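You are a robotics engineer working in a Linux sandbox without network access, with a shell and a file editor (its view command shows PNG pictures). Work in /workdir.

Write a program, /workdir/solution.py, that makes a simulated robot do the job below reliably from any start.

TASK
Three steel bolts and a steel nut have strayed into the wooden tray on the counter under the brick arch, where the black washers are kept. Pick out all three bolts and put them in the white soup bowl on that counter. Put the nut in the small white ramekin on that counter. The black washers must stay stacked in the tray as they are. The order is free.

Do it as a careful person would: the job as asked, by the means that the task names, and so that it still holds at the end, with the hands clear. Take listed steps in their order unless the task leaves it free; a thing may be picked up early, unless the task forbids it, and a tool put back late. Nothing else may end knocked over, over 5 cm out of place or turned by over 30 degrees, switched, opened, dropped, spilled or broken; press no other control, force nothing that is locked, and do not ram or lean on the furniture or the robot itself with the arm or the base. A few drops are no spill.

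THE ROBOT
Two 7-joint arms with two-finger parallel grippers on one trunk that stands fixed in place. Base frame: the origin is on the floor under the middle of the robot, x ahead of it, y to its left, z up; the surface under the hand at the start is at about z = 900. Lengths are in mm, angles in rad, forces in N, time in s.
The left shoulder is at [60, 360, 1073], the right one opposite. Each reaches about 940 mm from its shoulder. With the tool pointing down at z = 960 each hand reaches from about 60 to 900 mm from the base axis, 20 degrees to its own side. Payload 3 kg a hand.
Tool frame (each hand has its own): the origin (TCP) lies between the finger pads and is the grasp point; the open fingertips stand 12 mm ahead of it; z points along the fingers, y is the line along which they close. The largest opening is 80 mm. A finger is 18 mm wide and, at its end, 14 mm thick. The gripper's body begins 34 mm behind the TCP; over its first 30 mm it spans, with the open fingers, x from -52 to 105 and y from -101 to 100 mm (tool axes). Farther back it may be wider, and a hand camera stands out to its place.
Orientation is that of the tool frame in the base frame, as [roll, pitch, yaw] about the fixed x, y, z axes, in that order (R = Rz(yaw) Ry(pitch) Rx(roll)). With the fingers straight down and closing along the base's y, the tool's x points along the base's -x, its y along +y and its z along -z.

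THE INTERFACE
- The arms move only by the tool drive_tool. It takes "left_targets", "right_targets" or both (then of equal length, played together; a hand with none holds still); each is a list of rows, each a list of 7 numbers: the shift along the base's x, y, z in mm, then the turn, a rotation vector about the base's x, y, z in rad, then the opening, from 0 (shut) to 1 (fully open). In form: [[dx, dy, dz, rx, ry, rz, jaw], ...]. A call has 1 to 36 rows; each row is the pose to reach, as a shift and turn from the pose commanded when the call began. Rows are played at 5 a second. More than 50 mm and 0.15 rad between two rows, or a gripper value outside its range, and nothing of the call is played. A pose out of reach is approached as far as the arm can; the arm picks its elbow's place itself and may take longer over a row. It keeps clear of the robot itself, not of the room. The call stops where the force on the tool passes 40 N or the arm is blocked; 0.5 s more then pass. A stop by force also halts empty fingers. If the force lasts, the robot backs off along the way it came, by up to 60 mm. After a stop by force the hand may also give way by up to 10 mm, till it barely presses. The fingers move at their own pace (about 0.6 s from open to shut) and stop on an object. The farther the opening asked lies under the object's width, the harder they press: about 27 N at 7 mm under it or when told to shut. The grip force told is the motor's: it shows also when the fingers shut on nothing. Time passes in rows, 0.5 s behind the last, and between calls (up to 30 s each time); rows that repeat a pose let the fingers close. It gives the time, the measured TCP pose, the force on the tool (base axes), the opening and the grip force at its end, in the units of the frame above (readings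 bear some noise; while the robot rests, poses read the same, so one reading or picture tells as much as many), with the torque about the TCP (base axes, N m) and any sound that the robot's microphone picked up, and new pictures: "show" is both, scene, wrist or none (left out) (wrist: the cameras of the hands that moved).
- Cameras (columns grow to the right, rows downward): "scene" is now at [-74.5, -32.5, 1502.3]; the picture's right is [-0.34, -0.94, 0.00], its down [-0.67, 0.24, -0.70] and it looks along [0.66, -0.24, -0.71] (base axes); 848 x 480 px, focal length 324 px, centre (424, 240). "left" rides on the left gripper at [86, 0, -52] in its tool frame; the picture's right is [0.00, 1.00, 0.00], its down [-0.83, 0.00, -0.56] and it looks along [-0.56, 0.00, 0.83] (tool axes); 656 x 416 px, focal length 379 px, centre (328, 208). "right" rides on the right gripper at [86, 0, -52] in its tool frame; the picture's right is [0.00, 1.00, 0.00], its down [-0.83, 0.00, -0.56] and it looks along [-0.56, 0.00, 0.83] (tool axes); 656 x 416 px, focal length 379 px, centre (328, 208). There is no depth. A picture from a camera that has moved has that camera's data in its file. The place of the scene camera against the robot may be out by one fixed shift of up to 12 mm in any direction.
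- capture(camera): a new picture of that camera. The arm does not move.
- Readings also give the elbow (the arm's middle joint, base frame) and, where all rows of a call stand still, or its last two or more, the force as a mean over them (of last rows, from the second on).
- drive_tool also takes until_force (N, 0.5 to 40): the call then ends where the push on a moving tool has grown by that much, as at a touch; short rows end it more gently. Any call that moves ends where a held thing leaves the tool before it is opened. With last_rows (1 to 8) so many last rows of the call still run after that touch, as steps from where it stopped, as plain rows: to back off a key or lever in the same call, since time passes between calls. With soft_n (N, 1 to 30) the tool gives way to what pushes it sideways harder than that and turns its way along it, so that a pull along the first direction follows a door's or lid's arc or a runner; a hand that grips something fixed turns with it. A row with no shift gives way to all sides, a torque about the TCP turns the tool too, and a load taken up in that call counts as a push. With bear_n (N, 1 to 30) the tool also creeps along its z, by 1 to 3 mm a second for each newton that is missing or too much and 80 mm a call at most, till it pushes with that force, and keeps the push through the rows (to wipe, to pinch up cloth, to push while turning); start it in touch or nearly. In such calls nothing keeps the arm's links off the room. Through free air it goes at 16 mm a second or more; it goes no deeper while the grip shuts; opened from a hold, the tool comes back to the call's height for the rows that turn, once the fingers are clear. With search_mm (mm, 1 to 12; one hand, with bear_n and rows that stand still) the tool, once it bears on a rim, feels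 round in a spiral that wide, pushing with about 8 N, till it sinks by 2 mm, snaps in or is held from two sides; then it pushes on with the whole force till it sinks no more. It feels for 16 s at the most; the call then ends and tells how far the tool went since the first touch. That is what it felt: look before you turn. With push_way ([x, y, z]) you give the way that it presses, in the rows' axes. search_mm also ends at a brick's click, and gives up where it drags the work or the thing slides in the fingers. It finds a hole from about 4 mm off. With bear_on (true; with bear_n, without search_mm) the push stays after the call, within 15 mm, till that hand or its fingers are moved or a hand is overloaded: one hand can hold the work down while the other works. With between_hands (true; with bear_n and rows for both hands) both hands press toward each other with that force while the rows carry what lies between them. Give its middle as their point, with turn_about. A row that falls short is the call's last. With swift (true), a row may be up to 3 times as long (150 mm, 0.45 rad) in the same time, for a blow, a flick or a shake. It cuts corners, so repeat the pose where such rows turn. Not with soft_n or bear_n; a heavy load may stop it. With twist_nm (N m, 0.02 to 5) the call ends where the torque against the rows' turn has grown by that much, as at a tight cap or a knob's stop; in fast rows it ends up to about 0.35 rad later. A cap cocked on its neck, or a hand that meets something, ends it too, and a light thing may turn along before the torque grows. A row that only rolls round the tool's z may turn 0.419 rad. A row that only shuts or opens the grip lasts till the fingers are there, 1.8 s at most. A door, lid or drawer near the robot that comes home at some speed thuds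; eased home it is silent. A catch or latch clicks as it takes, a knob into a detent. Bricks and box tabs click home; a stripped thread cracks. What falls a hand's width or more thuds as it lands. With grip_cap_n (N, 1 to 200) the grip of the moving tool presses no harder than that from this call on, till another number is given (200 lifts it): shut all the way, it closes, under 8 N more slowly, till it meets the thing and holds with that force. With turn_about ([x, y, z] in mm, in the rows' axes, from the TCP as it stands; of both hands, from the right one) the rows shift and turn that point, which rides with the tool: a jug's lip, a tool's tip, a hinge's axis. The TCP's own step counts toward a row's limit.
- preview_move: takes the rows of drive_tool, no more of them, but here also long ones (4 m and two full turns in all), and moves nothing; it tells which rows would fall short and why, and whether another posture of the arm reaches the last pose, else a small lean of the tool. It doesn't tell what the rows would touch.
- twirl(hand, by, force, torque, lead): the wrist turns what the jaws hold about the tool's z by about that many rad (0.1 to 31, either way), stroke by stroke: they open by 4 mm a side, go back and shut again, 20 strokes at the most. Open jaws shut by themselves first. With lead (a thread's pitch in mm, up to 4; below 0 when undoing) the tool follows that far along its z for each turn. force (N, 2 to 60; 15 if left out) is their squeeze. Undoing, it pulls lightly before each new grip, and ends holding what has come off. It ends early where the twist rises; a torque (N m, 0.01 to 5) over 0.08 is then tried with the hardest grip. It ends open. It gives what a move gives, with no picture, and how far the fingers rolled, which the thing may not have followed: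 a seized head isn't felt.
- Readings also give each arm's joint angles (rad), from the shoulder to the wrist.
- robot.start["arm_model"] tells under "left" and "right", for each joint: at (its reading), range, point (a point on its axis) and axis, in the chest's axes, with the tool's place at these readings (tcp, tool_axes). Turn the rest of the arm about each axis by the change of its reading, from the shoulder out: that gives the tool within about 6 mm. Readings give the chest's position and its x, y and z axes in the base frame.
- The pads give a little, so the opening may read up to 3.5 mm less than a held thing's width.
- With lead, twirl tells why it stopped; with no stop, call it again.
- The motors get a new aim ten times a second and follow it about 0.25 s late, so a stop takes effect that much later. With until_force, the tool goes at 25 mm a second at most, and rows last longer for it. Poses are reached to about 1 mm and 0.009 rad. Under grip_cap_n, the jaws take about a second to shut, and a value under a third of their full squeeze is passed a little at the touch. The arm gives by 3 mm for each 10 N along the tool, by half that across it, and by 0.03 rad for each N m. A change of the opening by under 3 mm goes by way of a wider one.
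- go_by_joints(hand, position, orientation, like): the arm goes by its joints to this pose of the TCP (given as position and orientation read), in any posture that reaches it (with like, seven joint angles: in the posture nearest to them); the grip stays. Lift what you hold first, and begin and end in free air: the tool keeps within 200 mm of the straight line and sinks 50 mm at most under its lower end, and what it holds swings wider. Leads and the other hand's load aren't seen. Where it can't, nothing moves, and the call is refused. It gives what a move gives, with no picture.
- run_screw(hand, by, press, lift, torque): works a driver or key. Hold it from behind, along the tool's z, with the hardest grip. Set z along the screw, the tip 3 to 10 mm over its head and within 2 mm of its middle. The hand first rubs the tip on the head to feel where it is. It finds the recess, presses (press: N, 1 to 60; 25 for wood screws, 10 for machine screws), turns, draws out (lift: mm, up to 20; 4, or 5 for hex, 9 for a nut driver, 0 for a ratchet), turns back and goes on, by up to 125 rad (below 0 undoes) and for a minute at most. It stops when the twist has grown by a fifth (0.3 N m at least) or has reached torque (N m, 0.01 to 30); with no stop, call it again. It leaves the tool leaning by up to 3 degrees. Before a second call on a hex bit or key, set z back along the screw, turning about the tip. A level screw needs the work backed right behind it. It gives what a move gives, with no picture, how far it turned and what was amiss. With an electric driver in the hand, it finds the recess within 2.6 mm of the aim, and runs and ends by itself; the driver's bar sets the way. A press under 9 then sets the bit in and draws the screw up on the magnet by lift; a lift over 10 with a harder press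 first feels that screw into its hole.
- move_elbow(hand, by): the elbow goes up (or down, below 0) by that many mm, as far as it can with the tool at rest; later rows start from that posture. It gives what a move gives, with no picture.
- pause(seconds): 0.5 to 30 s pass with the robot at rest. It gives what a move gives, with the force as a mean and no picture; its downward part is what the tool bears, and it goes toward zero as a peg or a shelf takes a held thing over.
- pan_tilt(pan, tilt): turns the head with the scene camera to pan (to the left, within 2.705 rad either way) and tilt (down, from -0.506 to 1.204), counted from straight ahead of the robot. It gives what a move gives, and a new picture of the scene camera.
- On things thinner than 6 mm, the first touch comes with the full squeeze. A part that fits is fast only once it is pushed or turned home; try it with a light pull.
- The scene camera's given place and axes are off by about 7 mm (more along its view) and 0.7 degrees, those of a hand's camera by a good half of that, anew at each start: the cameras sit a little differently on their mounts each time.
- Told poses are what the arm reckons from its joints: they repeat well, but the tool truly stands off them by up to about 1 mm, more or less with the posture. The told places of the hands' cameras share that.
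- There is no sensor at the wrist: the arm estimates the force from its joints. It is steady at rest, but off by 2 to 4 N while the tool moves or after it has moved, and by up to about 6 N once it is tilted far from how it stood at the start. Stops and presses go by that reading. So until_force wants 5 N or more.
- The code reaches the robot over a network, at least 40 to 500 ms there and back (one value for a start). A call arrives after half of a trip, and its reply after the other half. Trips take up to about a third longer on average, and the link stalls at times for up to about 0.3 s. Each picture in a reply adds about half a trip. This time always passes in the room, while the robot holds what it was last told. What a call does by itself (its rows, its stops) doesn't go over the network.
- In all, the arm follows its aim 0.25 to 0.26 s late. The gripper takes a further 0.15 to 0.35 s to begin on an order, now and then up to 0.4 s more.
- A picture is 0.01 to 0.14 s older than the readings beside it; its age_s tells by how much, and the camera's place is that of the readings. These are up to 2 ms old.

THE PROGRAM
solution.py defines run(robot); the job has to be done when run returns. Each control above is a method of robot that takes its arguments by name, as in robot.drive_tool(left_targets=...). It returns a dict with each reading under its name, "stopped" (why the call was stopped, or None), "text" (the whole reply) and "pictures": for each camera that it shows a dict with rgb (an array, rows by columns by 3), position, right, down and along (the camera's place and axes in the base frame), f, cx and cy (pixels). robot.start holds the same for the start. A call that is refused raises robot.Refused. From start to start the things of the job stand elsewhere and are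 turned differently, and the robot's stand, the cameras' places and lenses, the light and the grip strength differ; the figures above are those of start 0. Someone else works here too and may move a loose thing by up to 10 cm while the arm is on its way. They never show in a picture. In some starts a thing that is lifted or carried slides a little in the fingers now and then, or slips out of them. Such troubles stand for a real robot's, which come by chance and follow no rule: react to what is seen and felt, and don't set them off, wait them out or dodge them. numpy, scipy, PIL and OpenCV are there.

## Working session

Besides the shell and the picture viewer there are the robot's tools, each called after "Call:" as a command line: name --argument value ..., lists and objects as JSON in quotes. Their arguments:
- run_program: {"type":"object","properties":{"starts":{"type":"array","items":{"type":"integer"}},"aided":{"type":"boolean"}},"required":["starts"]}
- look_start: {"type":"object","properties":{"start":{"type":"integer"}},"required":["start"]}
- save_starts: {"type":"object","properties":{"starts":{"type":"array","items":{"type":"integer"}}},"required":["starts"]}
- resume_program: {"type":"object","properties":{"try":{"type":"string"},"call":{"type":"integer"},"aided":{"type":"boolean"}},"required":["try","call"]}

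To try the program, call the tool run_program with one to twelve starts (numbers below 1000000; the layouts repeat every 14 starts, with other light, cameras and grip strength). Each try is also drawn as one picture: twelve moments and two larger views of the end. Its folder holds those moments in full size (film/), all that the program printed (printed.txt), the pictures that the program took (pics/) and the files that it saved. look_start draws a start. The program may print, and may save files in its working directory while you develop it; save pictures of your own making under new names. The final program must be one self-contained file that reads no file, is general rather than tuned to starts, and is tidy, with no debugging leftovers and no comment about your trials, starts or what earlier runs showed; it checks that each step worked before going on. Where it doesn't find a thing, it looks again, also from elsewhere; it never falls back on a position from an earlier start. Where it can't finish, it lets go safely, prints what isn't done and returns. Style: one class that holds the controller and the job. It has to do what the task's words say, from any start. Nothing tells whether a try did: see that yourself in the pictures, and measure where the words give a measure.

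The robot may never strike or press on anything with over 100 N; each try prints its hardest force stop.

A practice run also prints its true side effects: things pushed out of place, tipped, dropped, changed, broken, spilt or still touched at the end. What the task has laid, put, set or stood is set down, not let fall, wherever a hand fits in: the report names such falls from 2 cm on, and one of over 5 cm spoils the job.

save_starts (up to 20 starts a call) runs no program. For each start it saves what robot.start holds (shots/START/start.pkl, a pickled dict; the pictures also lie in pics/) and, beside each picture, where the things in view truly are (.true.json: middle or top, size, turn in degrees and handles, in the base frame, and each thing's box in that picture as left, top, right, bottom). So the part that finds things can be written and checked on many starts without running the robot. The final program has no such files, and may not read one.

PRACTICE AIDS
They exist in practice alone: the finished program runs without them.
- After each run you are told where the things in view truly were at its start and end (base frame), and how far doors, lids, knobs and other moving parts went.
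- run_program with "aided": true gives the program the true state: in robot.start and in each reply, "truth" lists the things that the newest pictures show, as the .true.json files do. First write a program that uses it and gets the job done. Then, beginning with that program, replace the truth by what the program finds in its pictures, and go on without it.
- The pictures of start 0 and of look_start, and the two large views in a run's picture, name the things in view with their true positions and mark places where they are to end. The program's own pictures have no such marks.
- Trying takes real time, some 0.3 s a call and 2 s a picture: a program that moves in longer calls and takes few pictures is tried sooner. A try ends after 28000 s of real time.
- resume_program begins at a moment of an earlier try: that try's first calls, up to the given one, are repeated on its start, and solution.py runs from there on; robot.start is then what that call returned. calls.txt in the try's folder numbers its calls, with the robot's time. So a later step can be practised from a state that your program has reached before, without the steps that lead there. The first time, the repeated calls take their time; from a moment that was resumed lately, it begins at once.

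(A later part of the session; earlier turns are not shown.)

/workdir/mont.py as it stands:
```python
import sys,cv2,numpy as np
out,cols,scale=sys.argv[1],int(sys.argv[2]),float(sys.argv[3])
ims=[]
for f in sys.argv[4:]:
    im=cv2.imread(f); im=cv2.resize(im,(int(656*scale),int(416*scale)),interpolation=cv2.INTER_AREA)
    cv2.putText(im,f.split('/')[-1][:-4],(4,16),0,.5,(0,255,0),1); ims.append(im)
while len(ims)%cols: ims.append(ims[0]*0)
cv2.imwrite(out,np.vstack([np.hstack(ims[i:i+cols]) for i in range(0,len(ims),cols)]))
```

View /workdir/dbg/m2.png

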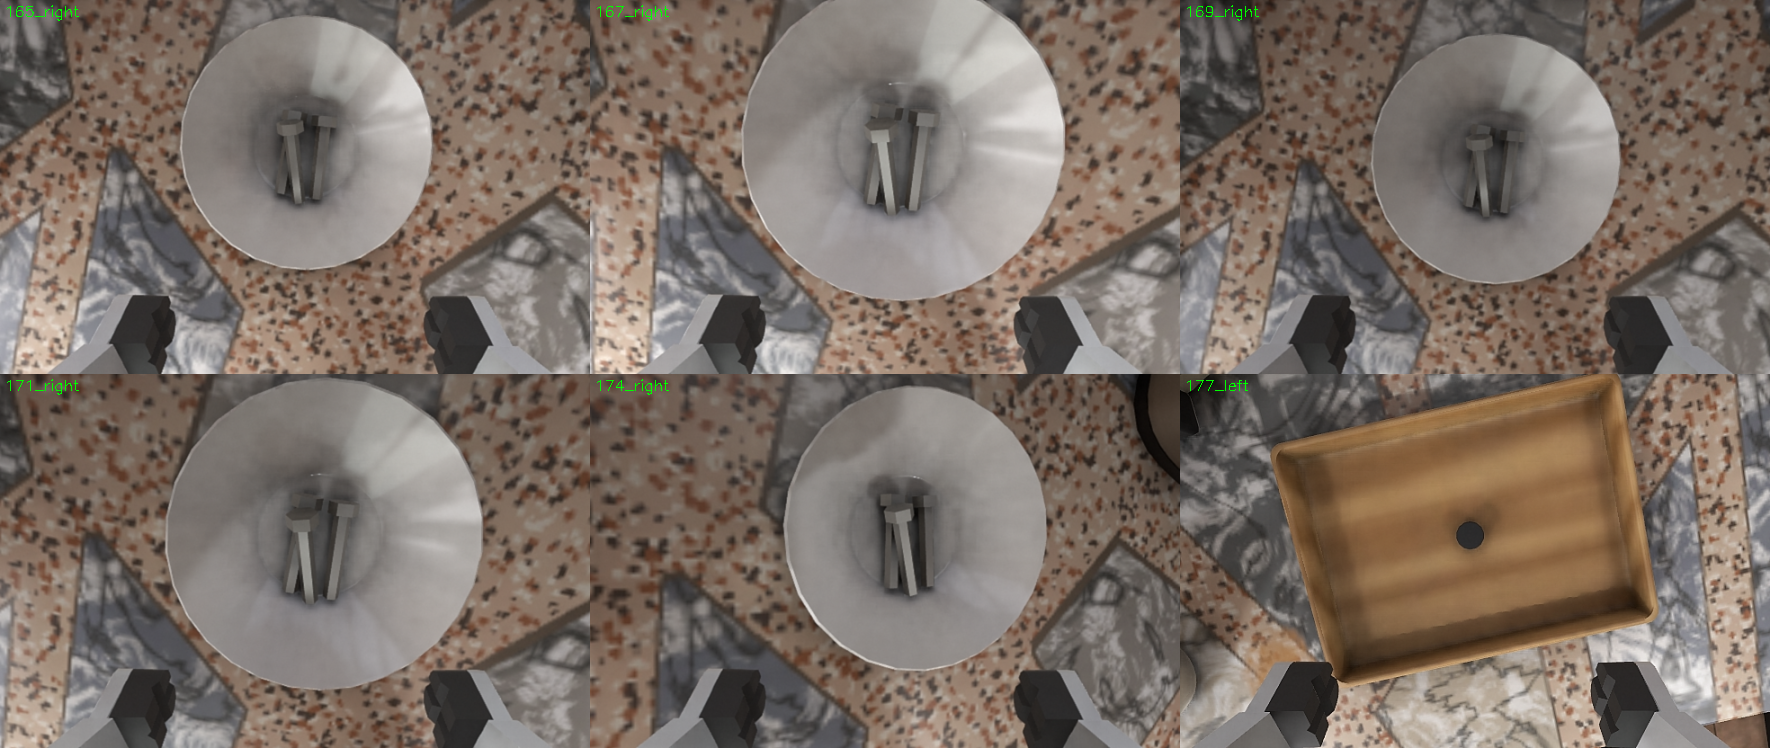

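```bash
cd /workdir && wc -l sol.py && sed -n 1,420p sol.py
```

```text
1198 sol.py
"""Sorts stray steel parts out of a tray: the bolts into the soup bowl, the nut into the ramekin.

The hand cameras are first calibrated on the counter's pattern and map the counter. Tray, vessels and parts are found
by fitting their outlines to the pictures. Grips and releases are planned against a height map of these things. A
part that no single arm can take all the way is set down on free counter, where the other hand takes it over.

Lengths are in mm, in the base frame. A hand's pose is (x, y, z, yaw, pitch, roll): yaw is the way to the camera's
side of the hand, and pitch leans the fingers that way. A part's pose is (x, y, z, yaw, slope, spin) of its axis.
"""
from contextlib import suppress
from itertools import combinations, product
from types import SimpleNamespace

import cv2
import numpy as np
from scipy import ndimage
from scipy.optimize import least_squares
from scipy.sparse import coo_matrix, csgraph
from scipy.spatial import KDTree
from scipy.spatial.transform import Rotation

HANDS = ("left", "right")
SIDE = {"left": 1, "right": -1}
OTHER = {"left": "right", "right": "left"}
SHOULDERS = {hand: np.array([60.0, 360.0 * SIDE[hand], 1073.0]) for hand in HANDS}
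UPPER_ARM, FOREARM, FULL_STRETCH = 326.6, 392.8, 711.0
WRIST_BEHIND, WRIST_ASIDE = 207.0, 88.0
CAMERA, SIGHT = np.array([86.0, 0.0, -52.0]), np.array([-0.5, 0.0, 0.866])
HAND_CORNERS = np.array([(105, 0, -37), (0, -101, -34), (0, 101, -34), (0, 0, -WRIST_BEHIND)])
FINGERTIP = 12.0
FULL_OPENING = 80.0
UP = np.array([0, 0, 1.0, 0, 0, 0])

COUNTER = 900.0
CARRY_LEVEL = COUNTER + 76
TRAVEL_LEVEL = COUNTER + 105
REST = np.array([520, 540, COUNTER + 360, 0.5, 0.2, 0])
REST_JOINTS = [-0.35, -0.33, 0.0, 2.0, 0.0, 1.3, -3.0]
AREA = np.array([[380.0, -800.0], [1100.0, 620.0]])

# half: half of the outer size; round: the corners' radius; lip: the rim's width; edge: the height at which its outline
# shows; the inside falls from the rim's height to the floor's between the two distances "wall" from the outline;
# flare: how far the rim stands out over the foot.
HOLDERS = {
    "tray": SimpleNamespace(half=(95, 130), round=10, lip=5.5, edge=34, rim=35, floor=6, wall=(6, 7), flare=0),
    "bowl": SimpleNamespace(half=(80, 80), round=80, lip=0.5, edge=45, rim=48, floor=5, wall=(5, 43), flare=42),
    "ramekin": SimpleNamespace(half=(50, 50), round=50, lip=7.5, edge=47, rim=50, floor=4, wall=(7, 18), flare=0),
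}
# prisms: (sides, corner radius, from, to, weights of the edges at "from", at "to" and lengthwise) along the axis;
# face: points on the face that is up; rest: the middle's height and the axis's slope when the part lies flat;
# camouflage: how much better it must fit on the patterned counter.
PARTS = {
    "bolt": SimpleNamespace(
        count=3, goal="bowl", rest=(6.3, 0.07), camouflage=0.1,
        prisms=((6, 5.0, -30, 23, (3, 0, 1)), (6, 9.2, 23, 30, (3, 3, 1))),
        face=np.array([(x, 0, 3) for x in np.linspace(-27, 27, 10)])),
    "nut": SimpleNamespace(
        count=1, goal="ramekin", rest=(5.0, np.pi / 2), camouflage=0.15,
        prisms=((6, 12.1, -5, 5, (1, 1, 1)), (12, 5.6, -5, 5, (0, 0.4, 0))),
        face=np.array([(5, 8.3 * np.cos(a), 8.3 * np.sin(a)) for a in np.arange(8) * np.pi / 4])),
}
WASHERS = SimpleNamespace(radius=11.0, middle=COUNTER + 15, top=COUNTER + 24, tone=-0.58)

# The hand and its pose for each overview, with z above the counter; the second round is for what the first misses.
SURVEYS = (
    (("left", 600, 250, 170, 2.9, 0.15), ("left", 680, 330, 300, 1.57, 0.15), ("left", 600, 250, 170, 0, 0.3),
     ("right", 620, -300, 170, -2.9, 0.15), ("right", 680, -470, 300, -1.57, 0.15), ("right", 620, -300, 170, 0, 0.3),
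     ("right", 650, -80, 360, 0, 0.6), ("right", 650, -450, 360, -0.15, 0.6),
     ("left", 620, -20, 330, -0.3, 0.55), ("left", 650, 200, 360, 0, 0.6)),
    (("left", 700, 400, 330, 0.2, 0.7), ("right", 730, -100, 330, 0.1, 0.75), ("right", 730, -300, 330, 0, 0.75),
     ("right", 600, -520, 330, -0.4, 0.6), ("left", 730, 100, 330, -0.1, 0.75)),
)
WIDE_MARGIN, TIGHT_MARGIN = 3, 1
NEARLY_SHUT = 3.0
BOWL_SHIFT = 38.0
DETOUR = np.array([132.0, 48.0])
PITCHES = np.arange(-3, 8) / 10
MAX_ATTEMPTS = 12
MAX_KNOCKS = 2
SLIP_FELT_AFTER_ROWS = 3


class Sorter:
    """The controller and the job."""

    def __init__(self, robot):
        self.robot = robot
        self.reading = robot.start
        self.hand = HANDS[0]
        self.yaw = {hand: SIDE[hand] * np.pi for hand in HANDS}
        self.opening = {hand: FULL_OPENING for hand in HANDS}
        self.mounts = {hand: np.zeros(6) for hand in HANDS}
        self.casts = {hand: 0.0 for hand in HANDS}
        self.wires = {kind: self.wireframe(kind) for kind in PARTS}
        self.random = np.random.default_rng(0)
        self.cells = self.grid(*AREA, 1.0)
        self.bare = self.room = self.inland = self.open = self.skylines = self.washers = self.load = None
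        self.places = {}
        self.least_fit = {name: 0.25 for name in HOLDERS}
        self.shifted = set()
        self.knocks = 0
        self.bowl_drawn = False
        self.trail = []
        self.parts = []

    # -------------------------------------------------------------- geometry

    @staticmethod
    def frame(poses):
        return Rotation.from_euler("ZYX", np.asarray(poses, float)[..., 3:] * [1, -1, 1]).as_matrix()

    def tool_axes(self, poses):
        return self.frame(poses) * [1, -1, -1]

    @staticmethod
    def heading(angle):
        return np.stack([np.cos(angle), np.sin(angle)], -1)

    @staticmethod
    def distance(a, b):
        """The level distance between points."""
        return np.hypot(a[..., 0] - b[..., 0], a[..., 1] - b[..., 1])

    @staticmethod
    def at_height(pose, z):
        return np.array([*pose[:2], z, *pose[3:]])

    @staticmethod
    def grid(low, high, step):
        axes = [np.arange(a, b, step, dtype=np.float32) for a, b in zip(low, high)]
        return np.stack(np.meshgrid(*axes, indexing="ij"), -1)

    @staticmethod
    def cell(xy):
        """The index of points into the maps of the counter."""
        index = np.clip(xy[..., :2] - AREA[0] + 0.5, 0, AREA[1] - AREA[0] - 1).astype(int)
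        return index[..., 0], index[..., 1]

    @staticmethod
    def gap_map(mask):
        """How far each cell of a map lies outside a mask; below 0 inside it."""
        return ndimage.distance_transform_edt(~mask) - ndimage.distance_transform_edt(mask)

    @staticmethod
    def choices(*values):
        """Every way to take one value from each list, as one array for each list."""
        return np.array(list(product(*values)), float).T

    def local(self, xy, centre, angle):
        return (xy[..., :2] - centre[:2]) @ self.heading(angle + np.array([0, np.pi / 2])).T

    def placed(self, points, poses):
        return poses[..., None, :3] + points @ self.frame(poses).swapaxes(-1, -2)

    def depth_in(self, name, xy, place=None):
        """How far points lie inside a holder's outline; a place is (x, y, angle)."""
        holder, place = HOLDERS[name], self.places[name] if place is None else place
        beyond = np.abs(self.local(xy, place, place[2])) - holder.half + holder.round
        x, y = beyond[..., 0], beyond[..., 1]
        return holder.round - np.hypot(np.maximum(x, 0), np.maximum(y, 0)) - np.minimum(np.maximum(x, y), 0)

    def support(self, xy):
        """The height of counter, tray and vessels."""
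        height = 0
        for name, holder in HOLDERS.items():
            depth = self.depth_in(name, xy)
            height = np.maximum(height, np.interp(depth, holder.wall, [holder.rim, holder.floor]) * (depth > 0))
        return COUNTER + height

    def underside(self, xy):
        """The height up to which there is room under a flared wall."""
        height = 0
        for name, holder in HOLDERS.items():
            if holder.flare:
                height += np.interp(self.depth_in(name, xy), [0, holder.flare], [holder.edge, 0], left=0)
        return COUNTER + height

    def sunk(self, points):
        """How deep points lie in a wall or a floor; below 0 in free air."""
        return np.minimum(self.support(points) - points[..., 2], points[..., 2] - self.underside(points))

    def floor(self, xy):
        """The height of the level surface that a part can lie on."""
        return COUNTER + HOLDERS["tray"].floor * ((self.support(xy) > COUNTER) & (self.underside(xy) < COUNTER + 11))

    # --------------------------------------------------------------- cameras

    def capture(self, hand):
        return self.make_view(hand, self.robot.capture(camera=hand)["pictures"][hand])

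    def make_view(self, hand, picture):
        """A hand camera's picture with its geometry and a mask of what the fingers leave clear."""
        view = SimpleNamespace(hand=hand, picture=picture, log=np.log(picture["rgb"].astype(np.float32) + 8))
        self.mount(view, self.mounts[hand])
        view.clear = np.ones(view.log.shape[:2], np.float32)
        pose, gap = self.pose(hand), self.reading[hand + "_width"] / 2
        profile = ((-1, 13), (15, 13), (15, -5), (28, -22), (28, -34), (-1, -34))
        blocks = [[(x, side * (gap + y), z) for x in (-10, 10) for y, z in profile] for side in (-1, 1)]
        if self.holding(hand):
            blocks.append(list(product((-40, 40 if gap < 9 else 16), (-gap - 6, gap + 6), (-4, 20))))
        for block in blocks:
            corners = self.project(view, pose[:3] + np.array(block) @ self.tool_axes(pose).T)
            cv2.fillConvexPoly(view.clear, cv2.convexHull(corners.astype(np.int32)), 0)
        return view

    def describe(self, view):
        """Adds to a view what parts are told by: its edges, its tones and where it is grey."""
        view.edges = self.edges(view.log - self.blur(view.log, 3), 1.0, 0.008)
        view.tone = self.blur(view.log.mean(-1) - np.median(view.log.mean(-1)), 0.8)
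        view.grey = np.clip((0.6 - self.warmth(view, view.log)) / 0.3, 0, 1) * view.clear
        return view

    @staticmethod
    def mount(view, error):
        """Corrects the camera's told place by a shift (mm) and a turn (1/500 rad) in its own axes."""
        axes = np.column_stack([view.picture[name] for name in ("right", "down", "along")])
        view.origin = view.picture["position"] + axes @ error[:3]
        view.axes = axes @ Rotation.from_rotvec(error[3:] / 500).as_matrix()
        view.middle = np.array([view.picture["cx"], view.picture["cy"]]) - 0.5

    @staticmethod
    def project(view, points):
        ahead = (points - view.origin) @ view.axes
        return (view.middle + view.picture["f"] * ahead[..., :2] / np.maximum(ahead[..., 2:], 1)).astype(np.float32)

    @staticmethod
    def unproject(view, pixels, z):
        rays = (pixels - view.middle) / view.picture["f"] @ view.axes[:, :2].T + view.axes[:, 2]
        return view.origin[:2] + rays[..., :2] * (z - view.origin[2]) / np.minimum(rays[..., 2:], -0.05)

    def sample(self, view, image, points):
        return cv2.remap(image, self.project(view, points), None, cv2.INTER_LINEAR)

    def from_above(self, view, xy, z):
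        """The picture as it falls on the level plane at z, and where that is seen."""
        pixels = np.array([self.project(view, np.column_stack([row, np.full(len(row), z)])) for row in xy])
        log, clear = (cv2.remap(image, pixels, None, cv2.INTER_LINEAR) for image in (view.log, view.clear))
        return log, ndimage.minimum_filter(clear > 0.99, 7)

    @staticmethod
    def blur(image, sigma):
        return cv2.GaussianBlur(image.astype(np.float32), (0, 0), sigma)

    def edges(self, log, sigma, faint):
        """Cosine and sine of twice the gradient's direction; they fade where the gradient is faint."""
        smooth = self.blur(log, sigma)
        u, v = cv2.Sobel(smooth, -1, 0, 1, scale=1 / 8), cv2.Sobel(smooth, -1, 1, 0, scale=1 / 8)
        uu, uv, vv = (cv2.transform(square, np.full((1, 3), 1 / 3)) for square in (u * u, u * v, v * v))
        return np.dstack([uu - vv, 2 * uv]) / (uu + vv + faint ** 2)[..., None]

    def warmth(self, view, log):
        """Red against blue: near 0 on porcelain and steel, near 1 on wood."""
        return self.blur(log[..., 0] - log[..., 2], 1) - self.casts[view.hand]

    @staticmethod
    def correlate(image, kernel):
        return cv2.filter2D(image.astype(np.float32), -1, kernel.astype(np.float32), borderType=cv2.BORDER_CONSTANT)

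    def edge_match(self, edges, weights, normal):
        """At each place, how well edges agree with a template of weighted normal directions."""
        weights = weights / weights.sum()
        return (self.correlate(edges[..., 0], weights * np.cos(2 * normal))
                + self.correlate(edges[..., 1], weights * np.sin(2 * normal)))

    def calibrate(self, views):
        """Finds how the cameras sit on their mounts: all views must put a mark of the counter at one place."""
        finder = cv2.SIFT_create(1500, contrastThreshold=0.02)
        marks = [finder.detectAndCompute(cv2.cvtColor(view.picture["rgb"], cv2.COLOR_RGB2GRAY), None) for view in views]
        pixels = [cv2.KeyPoint_convert(points) for points, _ in marks]
        first = np.cumsum([0] + [len(points) for points in pixels])
        pairs = np.array([(first[i] + match.queryIdx, first[j] + match.trainIdx)
                          for i, j in combinations(range(len(views)), 2)
                          for match in cv2.BFMatcher(crossCheck=True).match(marks[i][1], marks[j][1])])

        def gaps(errors):
            self.mounts = dict(zip(HANDS, errors.reshape(2, 6)))
            for view in views:
                self.mount(view, self.mounts[view.hand])
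            spots = np.vstack([self.unproject(view, points, COUNTER) for view, points in zip(views, pixels)])
            return spots[pairs[:, 0]] - spots[pairs[:, 1]]

        errors = np.zeros(12)
        for limit in (30, 5, 2.5):
            near = np.linalg.norm(gaps(errors), axis=1) < limit
            errors = least_squares(lambda e: np.append(gaps(e)[near], 0.3 * e), errors, loss="soft_l1", f_scale=0.5).x
        gaps(errors)

    def pattern(self, view):
        """The fine pattern of a picture as it falls on the counter, and its local strength."""
        log, seen = self.from_above(view, self.cells, COUNTER)
        pattern = (self.blur(log[..., 1], 1.2) - self.blur(log[..., 1], 3)) * seen
        return np.array([pattern, np.sqrt(self.blur(pattern ** 2, 4) + 1e-4)], np.float16)

    def map_counter(self, views):
        """The counter is bare where views from different places show the same pattern on it."""
        patterns = [self.pattern(view) for view in views]
        agreed = np.zeros((len(views), *self.cells.shape[:2]), bool)
        for i, j in combinations(range(len(views)), 2):
            if self.distance(views[i].origin, views[j].origin) > 120:
                overlap, strength = np.multiply(patterns[i], patterns[j], dtype=np.float32)
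                agreed[[i, j]] |= ndimage.grey_opening(self.blur(overlap, 4) > 0.6 * strength, 17)
        self.bare = agreed.any(0)
        for hand in HANDS:
            warmths = [self.warmth(view, self.from_above(view, self.cells, COUNTER)[0])[mask]
                       for view, mask in zip(views, agreed) if view.hand == hand]
            self.casts[hand] += np.percentile(np.concatenate(warmths), 20)

    def map_room(self):
        """Maps how far each spot is from anything on the counter (room) and from the mapped counter's border (inland).

        Nothing tall stands on that counter or in front of it (open).
        """
        covered = self.support(self.cells) > COUNTER
        self.room = self.gap_map(covered | ~self.bare)
        worktop = ndimage.grey_closing(self.bare | ndimage.maximum_filter(covered, 61), 101)
        self.inland = self.gap_map(~worktop)
        self.open = np.maximum.accumulate(worktop[::-1])[::-1]

    # ------------------------------------------------------ tray and vessels

    def best_place(self, views, name, low, high, step, angles):
        """The place between two corners where a holder's rim and colour fit best, how well, and how much is seen."""
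        holder = HOLDERS[name]
        border = step * (np.hypot(*holder.half) // step + 4)
        xy = self.grid(low - border, high + border, step)
        patch = self.grid([-border] * 2, [border + step / 2] * 2, step)
        edges = colour = seen = 0
        for view in views:
            log, mask = self.from_above(view, xy, COUNTER + holder.edge)
            warmth = self.warmth(view, log)
            edges += mask[..., None] * self.edges(log, 0.7, 0.02)
            colour += 1.0 * mask * (warmth > 0.45 if name == "tray" else np.abs(warmth) < 0.22)
            seen += 1.0 * mask
        allowed, results = ((xy >= low) & (xy <= high)).all(-1), []
        for angle in angles:
            depth = self.depth_in(name, patch, np.array([0, 0, angle]))
            rim = np.exp(-(depth / step) ** 2) + np.exp(-((depth - holder.lip) / step) ** 2)
            share = self.correlate(seen, rim / rim.sum())
            filled = self.correlate(colour, depth > 3) / (self.correlate(seen, depth > 3) + 1)
            fit = self.edge_match(edges, rim, np.arctan2(*np.gradient(depth)[::-1])) * filled
            merit = np.where(allowed, fit / (share + 0.25 * len(views)), -1)
            best = np.unravel_index(np.argmax(merit), merit.shape)
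            results.append((merit[best], np.array([*xy[best], angle]), fit[best] / (share[best] + 0.01), share[best]))
        return max(results, key=lambda result: result[0])[1:]

    def refine_place(self, views, name, place):
        angles = place[2] + (np.linspace(-0.06, 0.06, 7) if name == "tray" else np.zeros(1))
        return self.best_place(views, name, place[:2] - 9, place[:2] + 9, 1.5 if name == "tray" else 1.0, angles)

    def locate(self, views, name, area):
        """Searches an area for a holder; gives its place, or None."""
        step, angles = (4.0, np.arange(-1.6, 1.6, 0.08)) if name == "tray" else (2.0, [0.0])
        place, fit, seen = self.refine_place(views, name, self.best_place(views, name, *area, step, angles)[0])
        return place if fit > 0.3 and seen > 1.2 else None

    def follow_holders(self, view):
        """Corrects the places of the holders in view, and notes those that are no longer there."""
        for name in HOLDERS:
            if self.depth_in(name, view.origin) > 0.9 * (COUNTER - view.origin[2]):
                place, fit, seen = self.refine_place([view], name, self.places[name])
                if seen > 0.6 and fit > 0.4:
                    self.places[name] = place
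                elif seen > 0.2 and fit < self.least_fit[name]:
                    self.shifted.add(name)

    def find_washers(self, view):
        """The stack is the darkest spot in the tray; gives its place and the size of its dark patch, or None."""
        if view is None:
            return None
        xy = self.grid(self.places["tray"][:2] - 160, self.places["tray"][:2] + 160, 1.0)
        log, seen = self.from_above(view, xy, WASHERS.middle)
        floor = self.depth_in("tray", xy) > 20
        inside = ndimage.minimum_filter(seen, 21) & floor
        if inside.sum() < 0.5 * floor.sum():
            return None
        place = xy[inside][np.argmin(self.blur(log[..., 0], 6)[inside])]
        red = log[inside & (self.distance(xy, place) < 45), 0]
        return SimpleNamespace(place=place, area=np.sum(red < 0.65 * np.percentile(red, 2) + 0.35 * np.median(red)))

    # ----------------------------------------------------------------- parts

    @staticmethod
    def wireframe(kind):
        """Short pieces of a part's edges: their middles, runs and weights, and the normals of the faces at them."""
        pieces, axis = [], np.array([1.0, 0, 0])
        for sides, radius, start, end, weights in PARTS[kind].prisms:
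            turn = np.arange(2 * sides + 2) * np.pi / sides
            spokes = np.column_stack([0 * turn, np.cos(turn), np.sin(turn)])
            for k in range(0, 2 * sides, 2):
                a, face, b, next_face = radius * spokes[k], spokes[k + 1], radius * spokes[k + 2], spokes[k + 3]
                lines = ((a + start * axis, b + start * axis, -axis), (a + end * axis, b + end * axis, axis),
                         (b + start * axis, b + end * axis, next_face))
                for (p, q, other), weight in zip(lines, weights):
                    count = int(np.ceil(np.linalg.norm(q - p) / 5.5)) if weight else 0
                    pieces += [(p + (q - p) * (i + 0.5) / count, (q - p) / count, weight, (face, other))
                               for i in range(count)]
        middles, runs, weights, normals = map(np.array, zip(*pieces))
        return SimpleNamespace(middles=middles, runs=runs, weights=weights, normals=normals)

    def face(self, part):
        return self.placed(PARTS[part.kind].face, part.pose)

    def body(self, part):
        return self.placed(self.wires[part.kind].middles, part.pose)

    def part_match(self, view, kind, poses):
        """How well a part's visible edges and its plain grey face agree with the picture, for each pose."""
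        wire, frames = self.wires[kind], self.frame(poses)
        camera = np.einsum("ni,nij->nj", view.origin - poses[:, :3], frames)
        facing = np.inner(camera, wire.normals) > (wire.middles[:, None] * wire.normals).sum(-1)
        on_top = facing & (np.inner(frames[:, 2], wire.normals) > 0.8)
        pixels = self.project(view, self.placed(wire.middles, poses))
        du, dv = np.moveaxis(self.project(view, self.placed(wire.middles + wire.runs, poses)) - pixels, -1, 0)
        length = np.hypot(du, dv) + 1e-6
        edges = cv2.remap(view.edges, pixels, None, cv2.INTER_LINEAR)
        clear = cv2.remap(view.clear, pixels, None, cv2.INTER_NEAREST)
        agreement = (edges[..., 0] * (du * du - dv * dv) - edges[..., 1] * 2 * du * dv) / length ** 2
        weights = (0.4 * facing.any(-1) + 0.6 * on_top.any(-1)) * wire.weights * length
        outline = (agreement * weights * clear).sum(1) / (weights * (0.6 * clear + 0.4)).sum(1)
        face = self.placed(PARTS[kind].face, poses)
```

```bash
cd /workdir && d=runs/021_start3005 && python3 mont.py dbg/m2.png 3 0.7 $d/pics/158_right.png $d/pics/160_right.png $d/pics/162_right.png; sed -n 420,800p sol.py
```

```text
        face = self.placed(PARTS[kind].face, poses)
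        grey = self.sample(view, view.grey, face).sum(1) / (self.sample(view, view.clear, face).sum(1) + 0.01)
        mottle = np.sort(np.abs(np.diff(self.sample(view, view.tone, face))))[:, :-2].mean(1)
        return outline * (0.3 + 0.7 * grey) / (1 + (mottle / 0.2) ** 2)

    def evolve(self, views, kind, poses, spread, rounds):
        """Improves a crowd of poses by keeping the best and scattering them ever less."""
        for scale in np.geomspace(1, 0.15, rounds):
            fits = np.mean([self.part_match(view, kind, poses) for view in views], 0)
            best = poses[np.argsort(-fits)[:12]]
            poses = np.vstack([best, np.repeat(best, 14, 0) + self.random.normal(size=(168, 6)) * spread * scale])
        return SimpleNamespace(kind=kind, pose=best[0], fit=fits.max())

    def fit_part(self, view, kind, guess):
        """The best sighting near a guessed pose, at the same height and slope."""
        poses = np.tile(guess, (600, 1))
        poses[1:, :2] += self.random.normal(0, 2.5, (599, 2))
        poses[1:, 3] += self.random.normal(0, 0.03 if kind == "bolt" else 0.2, 599)
        if kind == "bolt":
            poses[200:, :2] += self.random.normal(0, 5, (400, 1)) * self.heading(guess[3])
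            poses[400:, 3] += np.pi
        return self.evolve([view], kind, poses, np.array([1.5, 1.5, 0, 0.04 if kind == "bolt" else 0.15, 0, 0]), 7)

    def fit_askew(self, views, kind, centre):
        """Sightings, from several views, of a part near a place that may lean, stand on edge or lie on a rim."""
        hazy = [SimpleNamespace(**{**vars(view), "edges": self.blur(view.edges, 2.5)}) for view in views]
        spread, rough = np.array([3, 3, 3, 0.15, 0.2, 0.25]), []
        for spot in self.grid(centre[:2] - 90, centre[:2] + 91, 30.0).reshape(-1, 2):
            low, high = [*(spot - 18), 0, -np.pi, -2.2, -0.5], [*(spot + 18), 0, np.pi, 2.2, 0.5]
            poses = self.random.uniform(low, high, (1500, 6))
            poses[:, 4] = poses[:, 4] / 2 if kind == "bolt" else np.clip(poses[:, 4], 0, np.pi / 2)
            poses[poses[:, 4] == 0, 5] = 0
            points = self.placed(self.wires[kind].middles[::3], poses)
            poses[:, 2] = (self.support(points) - points[..., 2]).max(1)
            rough.append(self.evolve(hazy, kind, poses, 1.5 * spread, 6))
        crowds = [sighting.pose + self.random.normal(size=(2000, 6)) * spread for sighting in self.ranked(rough)[:8]]
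        return self.ranked(self.evolve(views, kind, crowd, spread, 20) for crowd in crowds)

    @staticmethod
    def ranked(sightings):
        return sorted(sightings, key=lambda sighting: -sighting.fit)

    def template(self, kind, angle):
        """A part's outline from above as weights and normals, and the weights of its plain face."""
        along, across = np.moveaxis(self.local(self.grid((-32, -32), (33, 33), 1.0), np.zeros(2), angle), -1, 0)
        if kind == "bolt":
            normal, aside = np.pi / 2, np.where(np.abs(along) < 26, np.abs(across), 99)
            lines, face = np.exp(-(aside - 2.5) ** 2) + 0.5 * np.exp(-(aside - 5) ** 2 / 2), aside < 2
        else:
            normal = np.round(np.arctan2(across, along) / (np.pi / 3)) * np.pi / 3
            outside = along * np.cos(normal) + across * np.sin(normal) - 10.5
            lines, face = np.exp(-outside ** 2), np.abs(outside + 2.6) < 0.8
        return lines, normal + angle, face / face.sum()

    def part_guesses(self, view, kind, hints):
        """Rough poses of parts that lie flat; those near the hinted places are preferred."""
        level, span = COUNTER + 12, min(1.7 * (view.origin[2] - COUNTER), 280)
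        xy = self.grid(view.origin[:2] - span, view.origin[:2] + span, 1.0)
        log, seen = self.from_above(view, xy, level)
        edges = self.edges(log - self.blur(log, 2.5), 0.6, 0.008) * seen[..., None]
        steel = self.sample(view, view.grey, np.dstack([xy, np.full(seen.shape, level)]))
        if kind == "bolt":
            angles = np.arange(40) * np.pi / 40
        else:
            angles, steel = np.arange(5) * np.pi / 15, steel - np.linalg.norm(edges, axis=-1)
        maps = np.array([self.edge_match(edges, lines, normal) + 0.3 * self.correlate(steel, face)
                         for lines, normal, face in (self.template(kind, angle) for angle in angles)])
        roomy = (self.support(xy) < level + 10) | (self.underside(xy) > level)
        merit = maps.max(0) * seen * roomy * (self.inland[self.cell(xy)] > 5)
        peaks = (merit == ndimage.maximum_filter(merit, 11)) & (merit > 0.4)
        points, yaws = xy[peaks], angles[maps[:, peaks].argmax(0)]
        away = np.min([self.distance(points, hint) for hint in hints], 0)
        height, slope = PARTS[kind].rest
        z = self.floor(points) + height
        points += (points - view.origin[:2]) * ((z + 4.6 - level) / (level - view.origin[2]))[:, None]
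        guesses = np.column_stack([points, z, yaws, np.full_like(z, slope), np.zeros_like(z)])
        return guesses[np.argsort(0.002 * np.minimum(away, 130) - merit[peaks])[:16]]

    def shown(self, view, part):
        """The share of a part that a picture shows from near enough, past fingers and walls."""
        face = self.face(part)
        rays = face + np.arange(10, 42, 2)[:, None, None] * (view.origin - face) / (view.origin - face)[:, 2:]
        visible = (self.sunk(rays) < 0).all(0) * self.sample(view, view.clear, face[None])
        return visible.mean() * (np.linalg.norm(part.pose[:3] - view.origin) < 360)

    def on_washers(self, view, sighting):
        """Whether a sighting overlaps the stack, or is in the tray and as black as the washers."""
        face = self.face(sighting)
        black = np.median(self.sample(view, view.tone, face[None])) < WASHERS.tone
        overlaps = (self.distance(face, self.washers.place) < WASHERS.radius - 1) & (face[:, 2] < WASHERS.top + 3)
        return overlaps.any() or (black and self.depth_in("tray", sighting.pose) > 25)

    def credible(self, views, sighting, part):
        """Whether a sighting can be this part: it fits, lies where a part can, and is nothing known already.

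        It must fit better on the patterned counter, where a grip has failed, and if it turns up along another part's
        edges; it may fit less well right where the part is expected.
        """
        face, away = self.face(sighting), self.distance(sighting.pose, part.pose)
        gap = min((np.median(self.distance(face[:, None], self.face(other)).min(1))
                   for other in self.lying() if other is not part), default=np.inf)
        failed = any(self.distance(sighting.pose, grip) < 20 for grip in part.failed_grips)
        needed = (0.42 + PARTS[part.kind].camouflage * (self.floor(sighting.pose) == COUNTER) + 0.1 * failed
                  + 0.14 * (gap < 16 and away > 30) - 0.1 * (away < 6))
        view = max(views, key=lambda view: self.shown(view, sighting))
        return (sighting.fit > needed and gap > 7 and self.shown(view, sighting) > 0.65
                and (self.inland[self.cell(face)] > 3).all() and (self.sunk(self.body(sighting)) > 4).mean() < 0.15
                and not self.on_washers(view, sighting))

    def follow_parts(self, view):
        """Corrects the poses of the parts in view, marks those that are gone as lost, and looks for the lost ones."""
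        for part in self.lying():
            if self.shown(view, part) > 0.85:
                sighting = self.fit_part(view, part.kind, part.pose)
                part.lost = not self.credible([view], sighting, part)
                part.pose = part.pose if part.lost else sighting.pose
        for kind in PARTS:
            hints = [part.pose for part in self.parts if part.lost and part.kind == kind]
            guesses = [*hints, *self.part_guesses(view, kind, hints)] if hints else []
            for sighting in self.ranked(self.fit_part(view, kind, guess) for guess in guesses):
                lost = [part for part in self.parts if part.lost and part.kind == kind]
                part = min(lost, key=lambda part: self.distance(part.pose, sighting.pose), default=None)
                if part and self.credible([view], sighting, part):
                    part.pose, part.lost = sighting.pose, False

    def lying(self):
        return [part for part in self.parts if not part.lost and not (self.load and part is self.load.part)]

    def is_home(self, part):
        goal = PARTS[part.kind].goal
        return (self.depth_in(goal, part.pose) > 12
                and self.underside(part.pose) < part.pose[2] < COUNTER + HOLDERS[goal].rim - 10)

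    # ---------------------------------------------------------------- motion

    def pose(self, hand):
        roll, pitch, yaw = self.reading[hand + "_orientation"]
        yaw += 2 * np.pi * np.round((self.yaw[hand] - yaw) / (2 * np.pi))
        return np.array([*self.reading[hand + "_position"], yaw, -pitch, roll % (2 * np.pi) - np.pi])

    def holding(self, hand):
        return self.opening[hand] == 0 and self.reading[hand + "_width"] > 4

    def move(self, hand, *targets, step=40.0, **options):
        """Goes through the poses in straight lines, by at most step mm a row; tells whether it arrived."""
        path = [self.pose(hand)]
        for target in targets:
            change = target - path[-1]
            count = int(max(np.linalg.norm(change[:3]) / step, np.abs(change[3:]).sum() / 0.12)) + 1
            path += list(np.linspace(path[-1], target, count + 1)[1:])
        self.trail = np.array([self.within_reach(hand, pose) for pose in path + path[-1:]])
        for leg in np.array_split(self.trail[1:], -(-len(path) // 24)):
            now = self.pose(hand)
            turns = Rotation.from_matrix(self.frame(leg) @ self.frame(now).T).as_rotvec()
            rows = np.column_stack([leg[:, :3] - now[:3], turns, np.full(len(leg), self.opening[hand] / FULL_OPENING)])
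            try:
                self.reading = self.robot.drive_tool(**{hand + "_targets": rows.tolist()}, **options)
            except self.robot.Refused:
                return False
            self.yaw[hand] = (now[3] + leg[-1, 3]) / 2
            if self.reading["stopped"] and not options and (not self.load or self.holding(hand)):
                self.knocks += 1
            if self.reading["stopped"] or np.linalg.norm((self.pose(hand) - leg[-1]) * [1, 1, 1, 50, 50, 50]) > 6:
                return False
        return True

    def within_reach(self, hand, pose):
        """A pose in free air, drawn toward the shoulder if the arm is too short for it."""
        if pose[2] < CARRY_LEVEL - 3:
            return pose
        inward = np.pad((SHOULDERS[hand][:2] - pose[:2]) / self.distance(pose, SHOULDERS[hand]), (0, 4))
        poses = pose + np.arange(0, 200, 2.0)[:, None] * inward
        return poses[np.argmax(np.linalg.norm(self.wrist(hand, poses), axis=1) < FULL_STRETCH)]

    def set_fingers(self, hand, opening):
        self.opening[hand] = float(min(opening, FULL_OPENING))
        rows = [[0, 0, 0, 0, 0, 0, self.opening[hand] / FULL_OPENING]] * 3
        self.reading = self.robot.drive_tool(**{hand + "_targets": rows})

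    def rise(self, hand):
        now = self.pose(hand)
        return now[2] > CARRY_LEVEL - 3 or self.move(hand, self.at_height(now, CARRY_LEVEL), step=15)

    def travel(self, hand, target, opening=None):
        """Goes to a pose by a way above tray and vessels, and sets the fingers meanwhile."""
        if not self.rise(hand):
            return False
        if opening is not None:
            self.opening[hand] = float(opening)
        return self.move(hand, self.at_height(target, max(target[2], TRAVEL_LEVEL)), target)

    def descend(self, hand, pose, beyond):
        """Lowers the hand gently to a pose and some way beyond, or till it touches."""
        if self.move(hand, pose + 6 * UP, step=5, until_force=7):
            self.move(hand, pose - beyond * UP, step=2, until_force=6)

    def cramp(self, hand):
        """How far upper arm or forearm have rolled away from the plain elbow-up posture."""
        return np.abs(self.reading[hand + "_joint angles"])[[2, 4]].max()

    def park(self, hand):
        """Brings a hand up and out to its own side and straightens the arm there; tells whether it is there."""
        now, rest = self.pose(hand), REST * [1, SIDE[hand], 1, SIDE[hand], 1, 1]
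        if np.linalg.norm((now - rest)[:3]) > 40 and self.rise(hand):
            self.move(hand, self.at_height(now + 0.2 * (rest - now), max(now[2], COUNTER + 190)), rest)
        if self.cramp(hand) > 0.5 and self.pose(hand)[2] > COUNTER + 180:
            with suppress(self.robot.Refused):
                self.reading = self.robot.go_by_joints(hand=hand, position=rest[:3].tolist(), like=REST_JOINTS,
                                                       orientation=[np.pi, -float(rest[4]), float(rest[3])])
                self.yaw[hand] = rest[3]
        return np.linalg.norm((self.pose(hand) - rest)[:3]) <= 40

    def use(self, hand):
        """Makes room for a hand to work, if it is safe to go on."""
        if self.knocks >= MAX_KNOCKS:
            raise RuntimeError("something unseen keeps stopping the hands")
        if not any(self.park(OTHER[hand]) for _ in range(2)):
            raise RuntimeError(f"the {OTHER[hand]} hand cannot get out of the way")
        if self.cramp(hand) > 1.0 and not self.load:
            self.park(hand)
        self.hand = hand

    # -------------------------------------------------------------- planning

    def wrist(self, hand, poses):
        """Where the wrist is at these poses, from the shoulder."""
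        along = self.tool_axes(poses)[..., 2]
        arm = poses[:, :3] - WRIST_BEHIND * along - SHOULDERS[hand]
        across = arm - (arm * along).sum(1, keepdims=True) * along
        return arm - WRIST_ASIDE * across / np.linalg.norm(across, axis=1, keepdims=True)

    def reaches(self, hand, poses):
        """Whether the arm gets to these poses with the elbow up, the wrist bent down and the hand's twist in range."""
        x, y, z = self.wrist(hand, poses).T
        stretch, bearing = np.sqrt(x * x + y * y + z * z), np.arctan2(y, x)
        fold = np.arccos(np.clip((stretch ** 2 + FOREARM ** 2 - UPPER_ARM ** 2) / (2 * stretch * FOREARM), -1, 1))
        slope = np.arcsin(z / stretch) - fold - 0.21
        forearm = np.column_stack([np.cos(slope)[:, None] * self.heading(bearing), np.sin(slope)])
        x, y, z = np.einsum("ni,nij->jn", forearm, self.tool_axes(poses))
        skew = (np.arctan2(y, x) - poses[:, 3] + bearing + np.pi) % (2 * np.pi) - np.pi
        twist = SIDE[hand] * (poses[:, 3] - bearing + skew)
        return (stretch < FULL_STRETCH) & (z < np.cos(0.3)) & (np.abs(skew) < 0.9) & (twist > -0.3) & (twist < 3.9)

    def workable(self, hand, poses):
        return self.reaches(hand, poses) & self.reaches(hand, poses + 70 * UP)

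    def map_heights(self, skip):
        """Maps the height of all known things but one part, widened by each of the margins."""
        stack = self.distance(self.cells, self.washers.place) < WASHERS.radius + 5
        heights = np.where(stack, WASHERS.top + 4, self.support(self.cells))
        for part in self.lying():
            if part is not skip:
                points = self.body(part)
                for offset in product((-1, 0, 1), repeat=2):
                    np.maximum.at(heights, self.cell(points[:, :2] + offset), points[:, 2])
        self.skylines = {margin: cv2.dilate(heights, cv2.getStructuringElement(cv2.MORPH_ELLIPSE, [2 * margin + 1] * 2))
                         for margin in (WIDE_MARGIN, TIGHT_MARGIN)}

    @staticmethod
    def hand_points(opening, width):
        """In the tool's axes: points under the hand, and on the fingertips' way as they shut to a width."""
        profile = [(7, FINGERTIP), (14, FINGERTIP), (16, -7), (19, -11), (22, -16), (26, -22)]
        profile += [(-inward, FINGERTIP) for inward in np.arange(0, (opening - width) / 2, 6)]
        fingers = [(x, side * (opening / 2 + y), z) for x, side in product((-9, 0, 9), (-1, 1)) for y, z in profile]
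        profile = ((-27, -60), (-18, -34), (18, -34), (27, -60))
        body = [(x, y, z) for y in np.linspace(-101, 101, 27) for x, z in profile]
        ends = [(x, y, -34) for x, y in product((-9, 0, 9), (-101, 101))]
        profile = ((-52, -80), (-52, -63), (-52, -46), (-42, -46), (-32, -46),
                   (75, -56), (85, -50), (95, -43), (105, -37))
        fittings = [(x, y, z) for y in np.linspace(-21, 21, 5) for x, z in profile]
        return np.array(fingers + body + ends + fittings, float)

    def lowest(self, poses, points, margin=WIDE_MARGIN):
        """For each pose, the least height of the tool at which these points of it stay clear."""
        heights = []
        for batch in np.array_split(poses, len(poses) // 1000 + 1):
            offsets = points @ self.tool_axes(batch).swapaxes(1, 2)
            heights.append((self.skylines[margin][self.cell(batch[:, None, :3] + offsets)] - offsets[..., 2]).max(1))
        return np.concatenate(heights) + 2

    def spares_washers(self, part, slide, turn):
        """Whether a part keeps off the washers as the shutting fingers turn it about a place along its axis."""
        pivot = part.pose[:2] + slide * self.frame(part.pose)[:2, 0]
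        gaps = [self.distance(pivot + self.local(self.body(part), pivot, -angle), self.washers.place).min()
                for angle in np.linspace(0, turn, 5)]
        return min(gaps) >= min(gaps[0], WASHERS.radius + 14)

    def pinches(self, part):
        """The ways to pinch a part: (heading, its width before and after, places along its axis, cost)."""
        frame = self.frame(part.pose)
        if part.kind == "bolt":
            styles = [(0, 10, 10, (4, -4, 10, -12, -20), 0), (0, 18, 18, (24,), 20)]
            for skew in (-0.7, -0.35, 0.35, 0.7):
                slides = [slide for slide in (0, -6, 6, -14) if self.spares_washers(part, slide, skew)]
                styles += [(skew, 10 + 26 * abs(skew), 10, slides, 28 * abs(skew))] if slides else []
            return [(part.pose[3] + np.pi / 2 + skew, *rest) for skew, *rest in styles]
        faces = [(frame[:, 0], 10)] + [(frame[:, 1:] @ self.heading(k * np.pi / 6), 21) for k in (1, 3, 5)]
        return [(np.arctan2(y, x) + skew, width + 6 * abs(skew) + 10 * abs(z), width, (0,),
                 24 * abs(skew) + 30 * abs(z))
                for (x, y, z), width in faces if abs(z) < 0.7 for skew in (0, -0.25, 0.25, 0.5)]

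    def plan_grips(self, hand, part):
        """The hand's grips on a part that stay clear of all else, the best first."""
        plans, axis, body = [], self.frame(part.pose)[:, 0], self.body(part)
        for (closing, span, width, slides, penalty), gap in product(self.pinches(part), (13, 8, 4)):
            opening = span + 2 * gap
            yaw, pitch, roll, slide = self.choices(closing % np.pi + np.pi * np.arange(-2.5, 2), PITCHES,
                                                   (0, -0.1, 0.1, -0.2, 0.2), slides)
            spots = part.pose[:3] + slide[:, None] * axis
            poses = np.column_stack([spots, yaw, pitch, roll])
            along = self.tool_axes(poses)[..., 2]
            poses[:, :3] -= 7 * along
            lowest = self.lowest(poses, self.hand_points(opening, width))
            poses[:, 2] = np.maximum(lowest, spots[:, 2])
            bite = FINGERTIP - ((spots - poses[:, :3]) * along).sum(1)
            under_palm = np.einsum("nki,ni->nk", poses[:, None, :3] - body, along).max(1) < 28
            cost = (penalty + 0.8 * (13 - gap) + 0.3 * np.abs(slide - slides[0]) + 3 * np.maximum(5 - bite, 0)
                    + self.awkwardness(poses, part.failed_grips))
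            plans += [SimpleNamespace(hand=hand, pose=poses[i], opening=opening, width=width, cost=cost[i],
                                      grounded=lowest[i] > spots[i, 2])
                      for i in np.flatnonzero((bite > 0.5) & under_palm & self.workable(hand, poses))]
        return sorted(plans, key=lambda plan: plan.cost)

    @staticmethod
    def awkwardness(poses, failures):
        """The cost of leaning and turning the hand, and of coming close to a pose that has failed."""
        yaw, pitch, roll = poses[:, 3:].T
        repeats = sum(np.exp(-(((poses - failed) / [8, 8, 20, 0.3, 0.3, 0.15]) ** 2).sum(1)) for failed in failures)
        return 2 * np.abs(yaw) + 30 * pitch ** 2 + 20 * np.maximum(-pitch, 0) + 40 * np.abs(roll) + 15 * repeats

    def plan_drag(self, spots, shift, failures=(), shares=(0, 0.5, 1)):
        """How shut fingertips can rest on one of the spots, clear of all else at these shares of a shift; or None."""
        index, yaw, pitch, x, y = self.choices(range(len(spots)), np.arange(-3.6, 3.7, 0.15), PITCHES,
                                               (0, -5, 5), (0, -9, 9))
        tips = np.column_stack([np.clip(x - 200 * pitch, -9, 9), y, np.full_like(x, FINGERTIP)])
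        poses = np.column_stack([spots[index.astype(int)], yaw, pitch, np.zeros_like(x)])
        cost = 0.2 * self.distance(poses, spots.mean(0)) + 0.4 * (np.abs(x) + np.abs(y))
        poses[:, :3] -= np.einsum("nij,nj->ni", self.tool_axes(poses), tips)
        cost += self.awkwardness(poses, failures)
        shift, points = np.pad(shift, (0, 4)), self.hand_points(NEARLY_SHUT, 0)
        able = np.array([self.workable(hand, poses) & self.workable(hand, poses + shift) for hand in HANDS])
        for margin in (WIDE_MARGIN, TIGHT_MARGIN):
            clear = np.flatnonzero(able.any(0))
            for share in shares:
                if len(clear):
                    clear = clear[self.lowest(poses[clear] + share * shift, points, margin) <= poses[clear, 2]]
            if len(clear):
                best = clear[np.argmin(cost[clear])]
                hand = HANDS[np.argmax(able[:, best])]
                return SimpleNamespace(hand=hand, pose=poses[best], opening=NEARLY_SHUT, shift=shift)
        return None

    def plan_freeing(self, part):
        """A drag that takes a hemmed-in part to where it has more room, or None."""
        level = self.floor(part.pose) + 3
        raised, brink = self.skylines[TIGHT_MARGIN] > level, self.inland < 30
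        covered, blocked = raised | brink, (raised & (self.underside(self.cells) < level + 15)) | brink
        length, angle = self.choices((20, 35), np.arange(16) * np.pi / 8)
        shifts = length[:, None] * self.heading(angle)
        ways = self.cell(self.body(part)[:, :2] + np.linspace(0, shifts, 9)[:, :, None])
        clearance, room = self.gap_map(blocked)[ways], self.gap_map(covered)[ways]
        passable = (clearance >= np.minimum(clearance[0], 3) - 1.5).all((0, 2))
        merit = np.minimum(room, 40).min(2) + np.minimum(room, 40).mean(2)
        gain = (merit[-1] - merit[0] - 0.1 * length) * passable
        plans = (self.plan_drag(self.face(part) + UP[:3], shifts[i], part.failed_grips)
                 for i in np.argsort(-gain)[:3] if gain[i] > 0)
        return next(filter(None, plans), None)

    def plan_uncovering(self, part):
        """A short drag of the bowl by its floor, away from a part that lies by its wall; or None."""
        bowl, shifts = self.places["bowl"][:2], BOWL_SHIFT * self.heading(np.arange(24) * np.pi / 12)
        spare = -np.max([self.depth_in(name, bowl + shifts) for name in HOLDERS if name != "bowl"], 0)
        spare = np.minimum(spare, self.inland[self.cell(bowl + shifts)]) - HOLDERS["bowl"].round
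        gain = (self.distance(bowl + shifts, part.pose) - self.distance(bowl, part.pose)) * (spare > 4)
        xy = bowl + np.vstack([[0, 0], 20 * self.heading(np.arange(8) * np.pi / 4)])
        plans = (self.plan_drag(np.column_stack([xy, self.support(xy) + pile]), shifts[np.argmax(gain)], shares=(0,))
                 for pile in (3, 18, 28) if gain.max() > 10)
        return next(filter(None, plans), None)

    def in_hand(self, part, pose, width):
        """How a part sits in a hand that grips it at this pose."""
```

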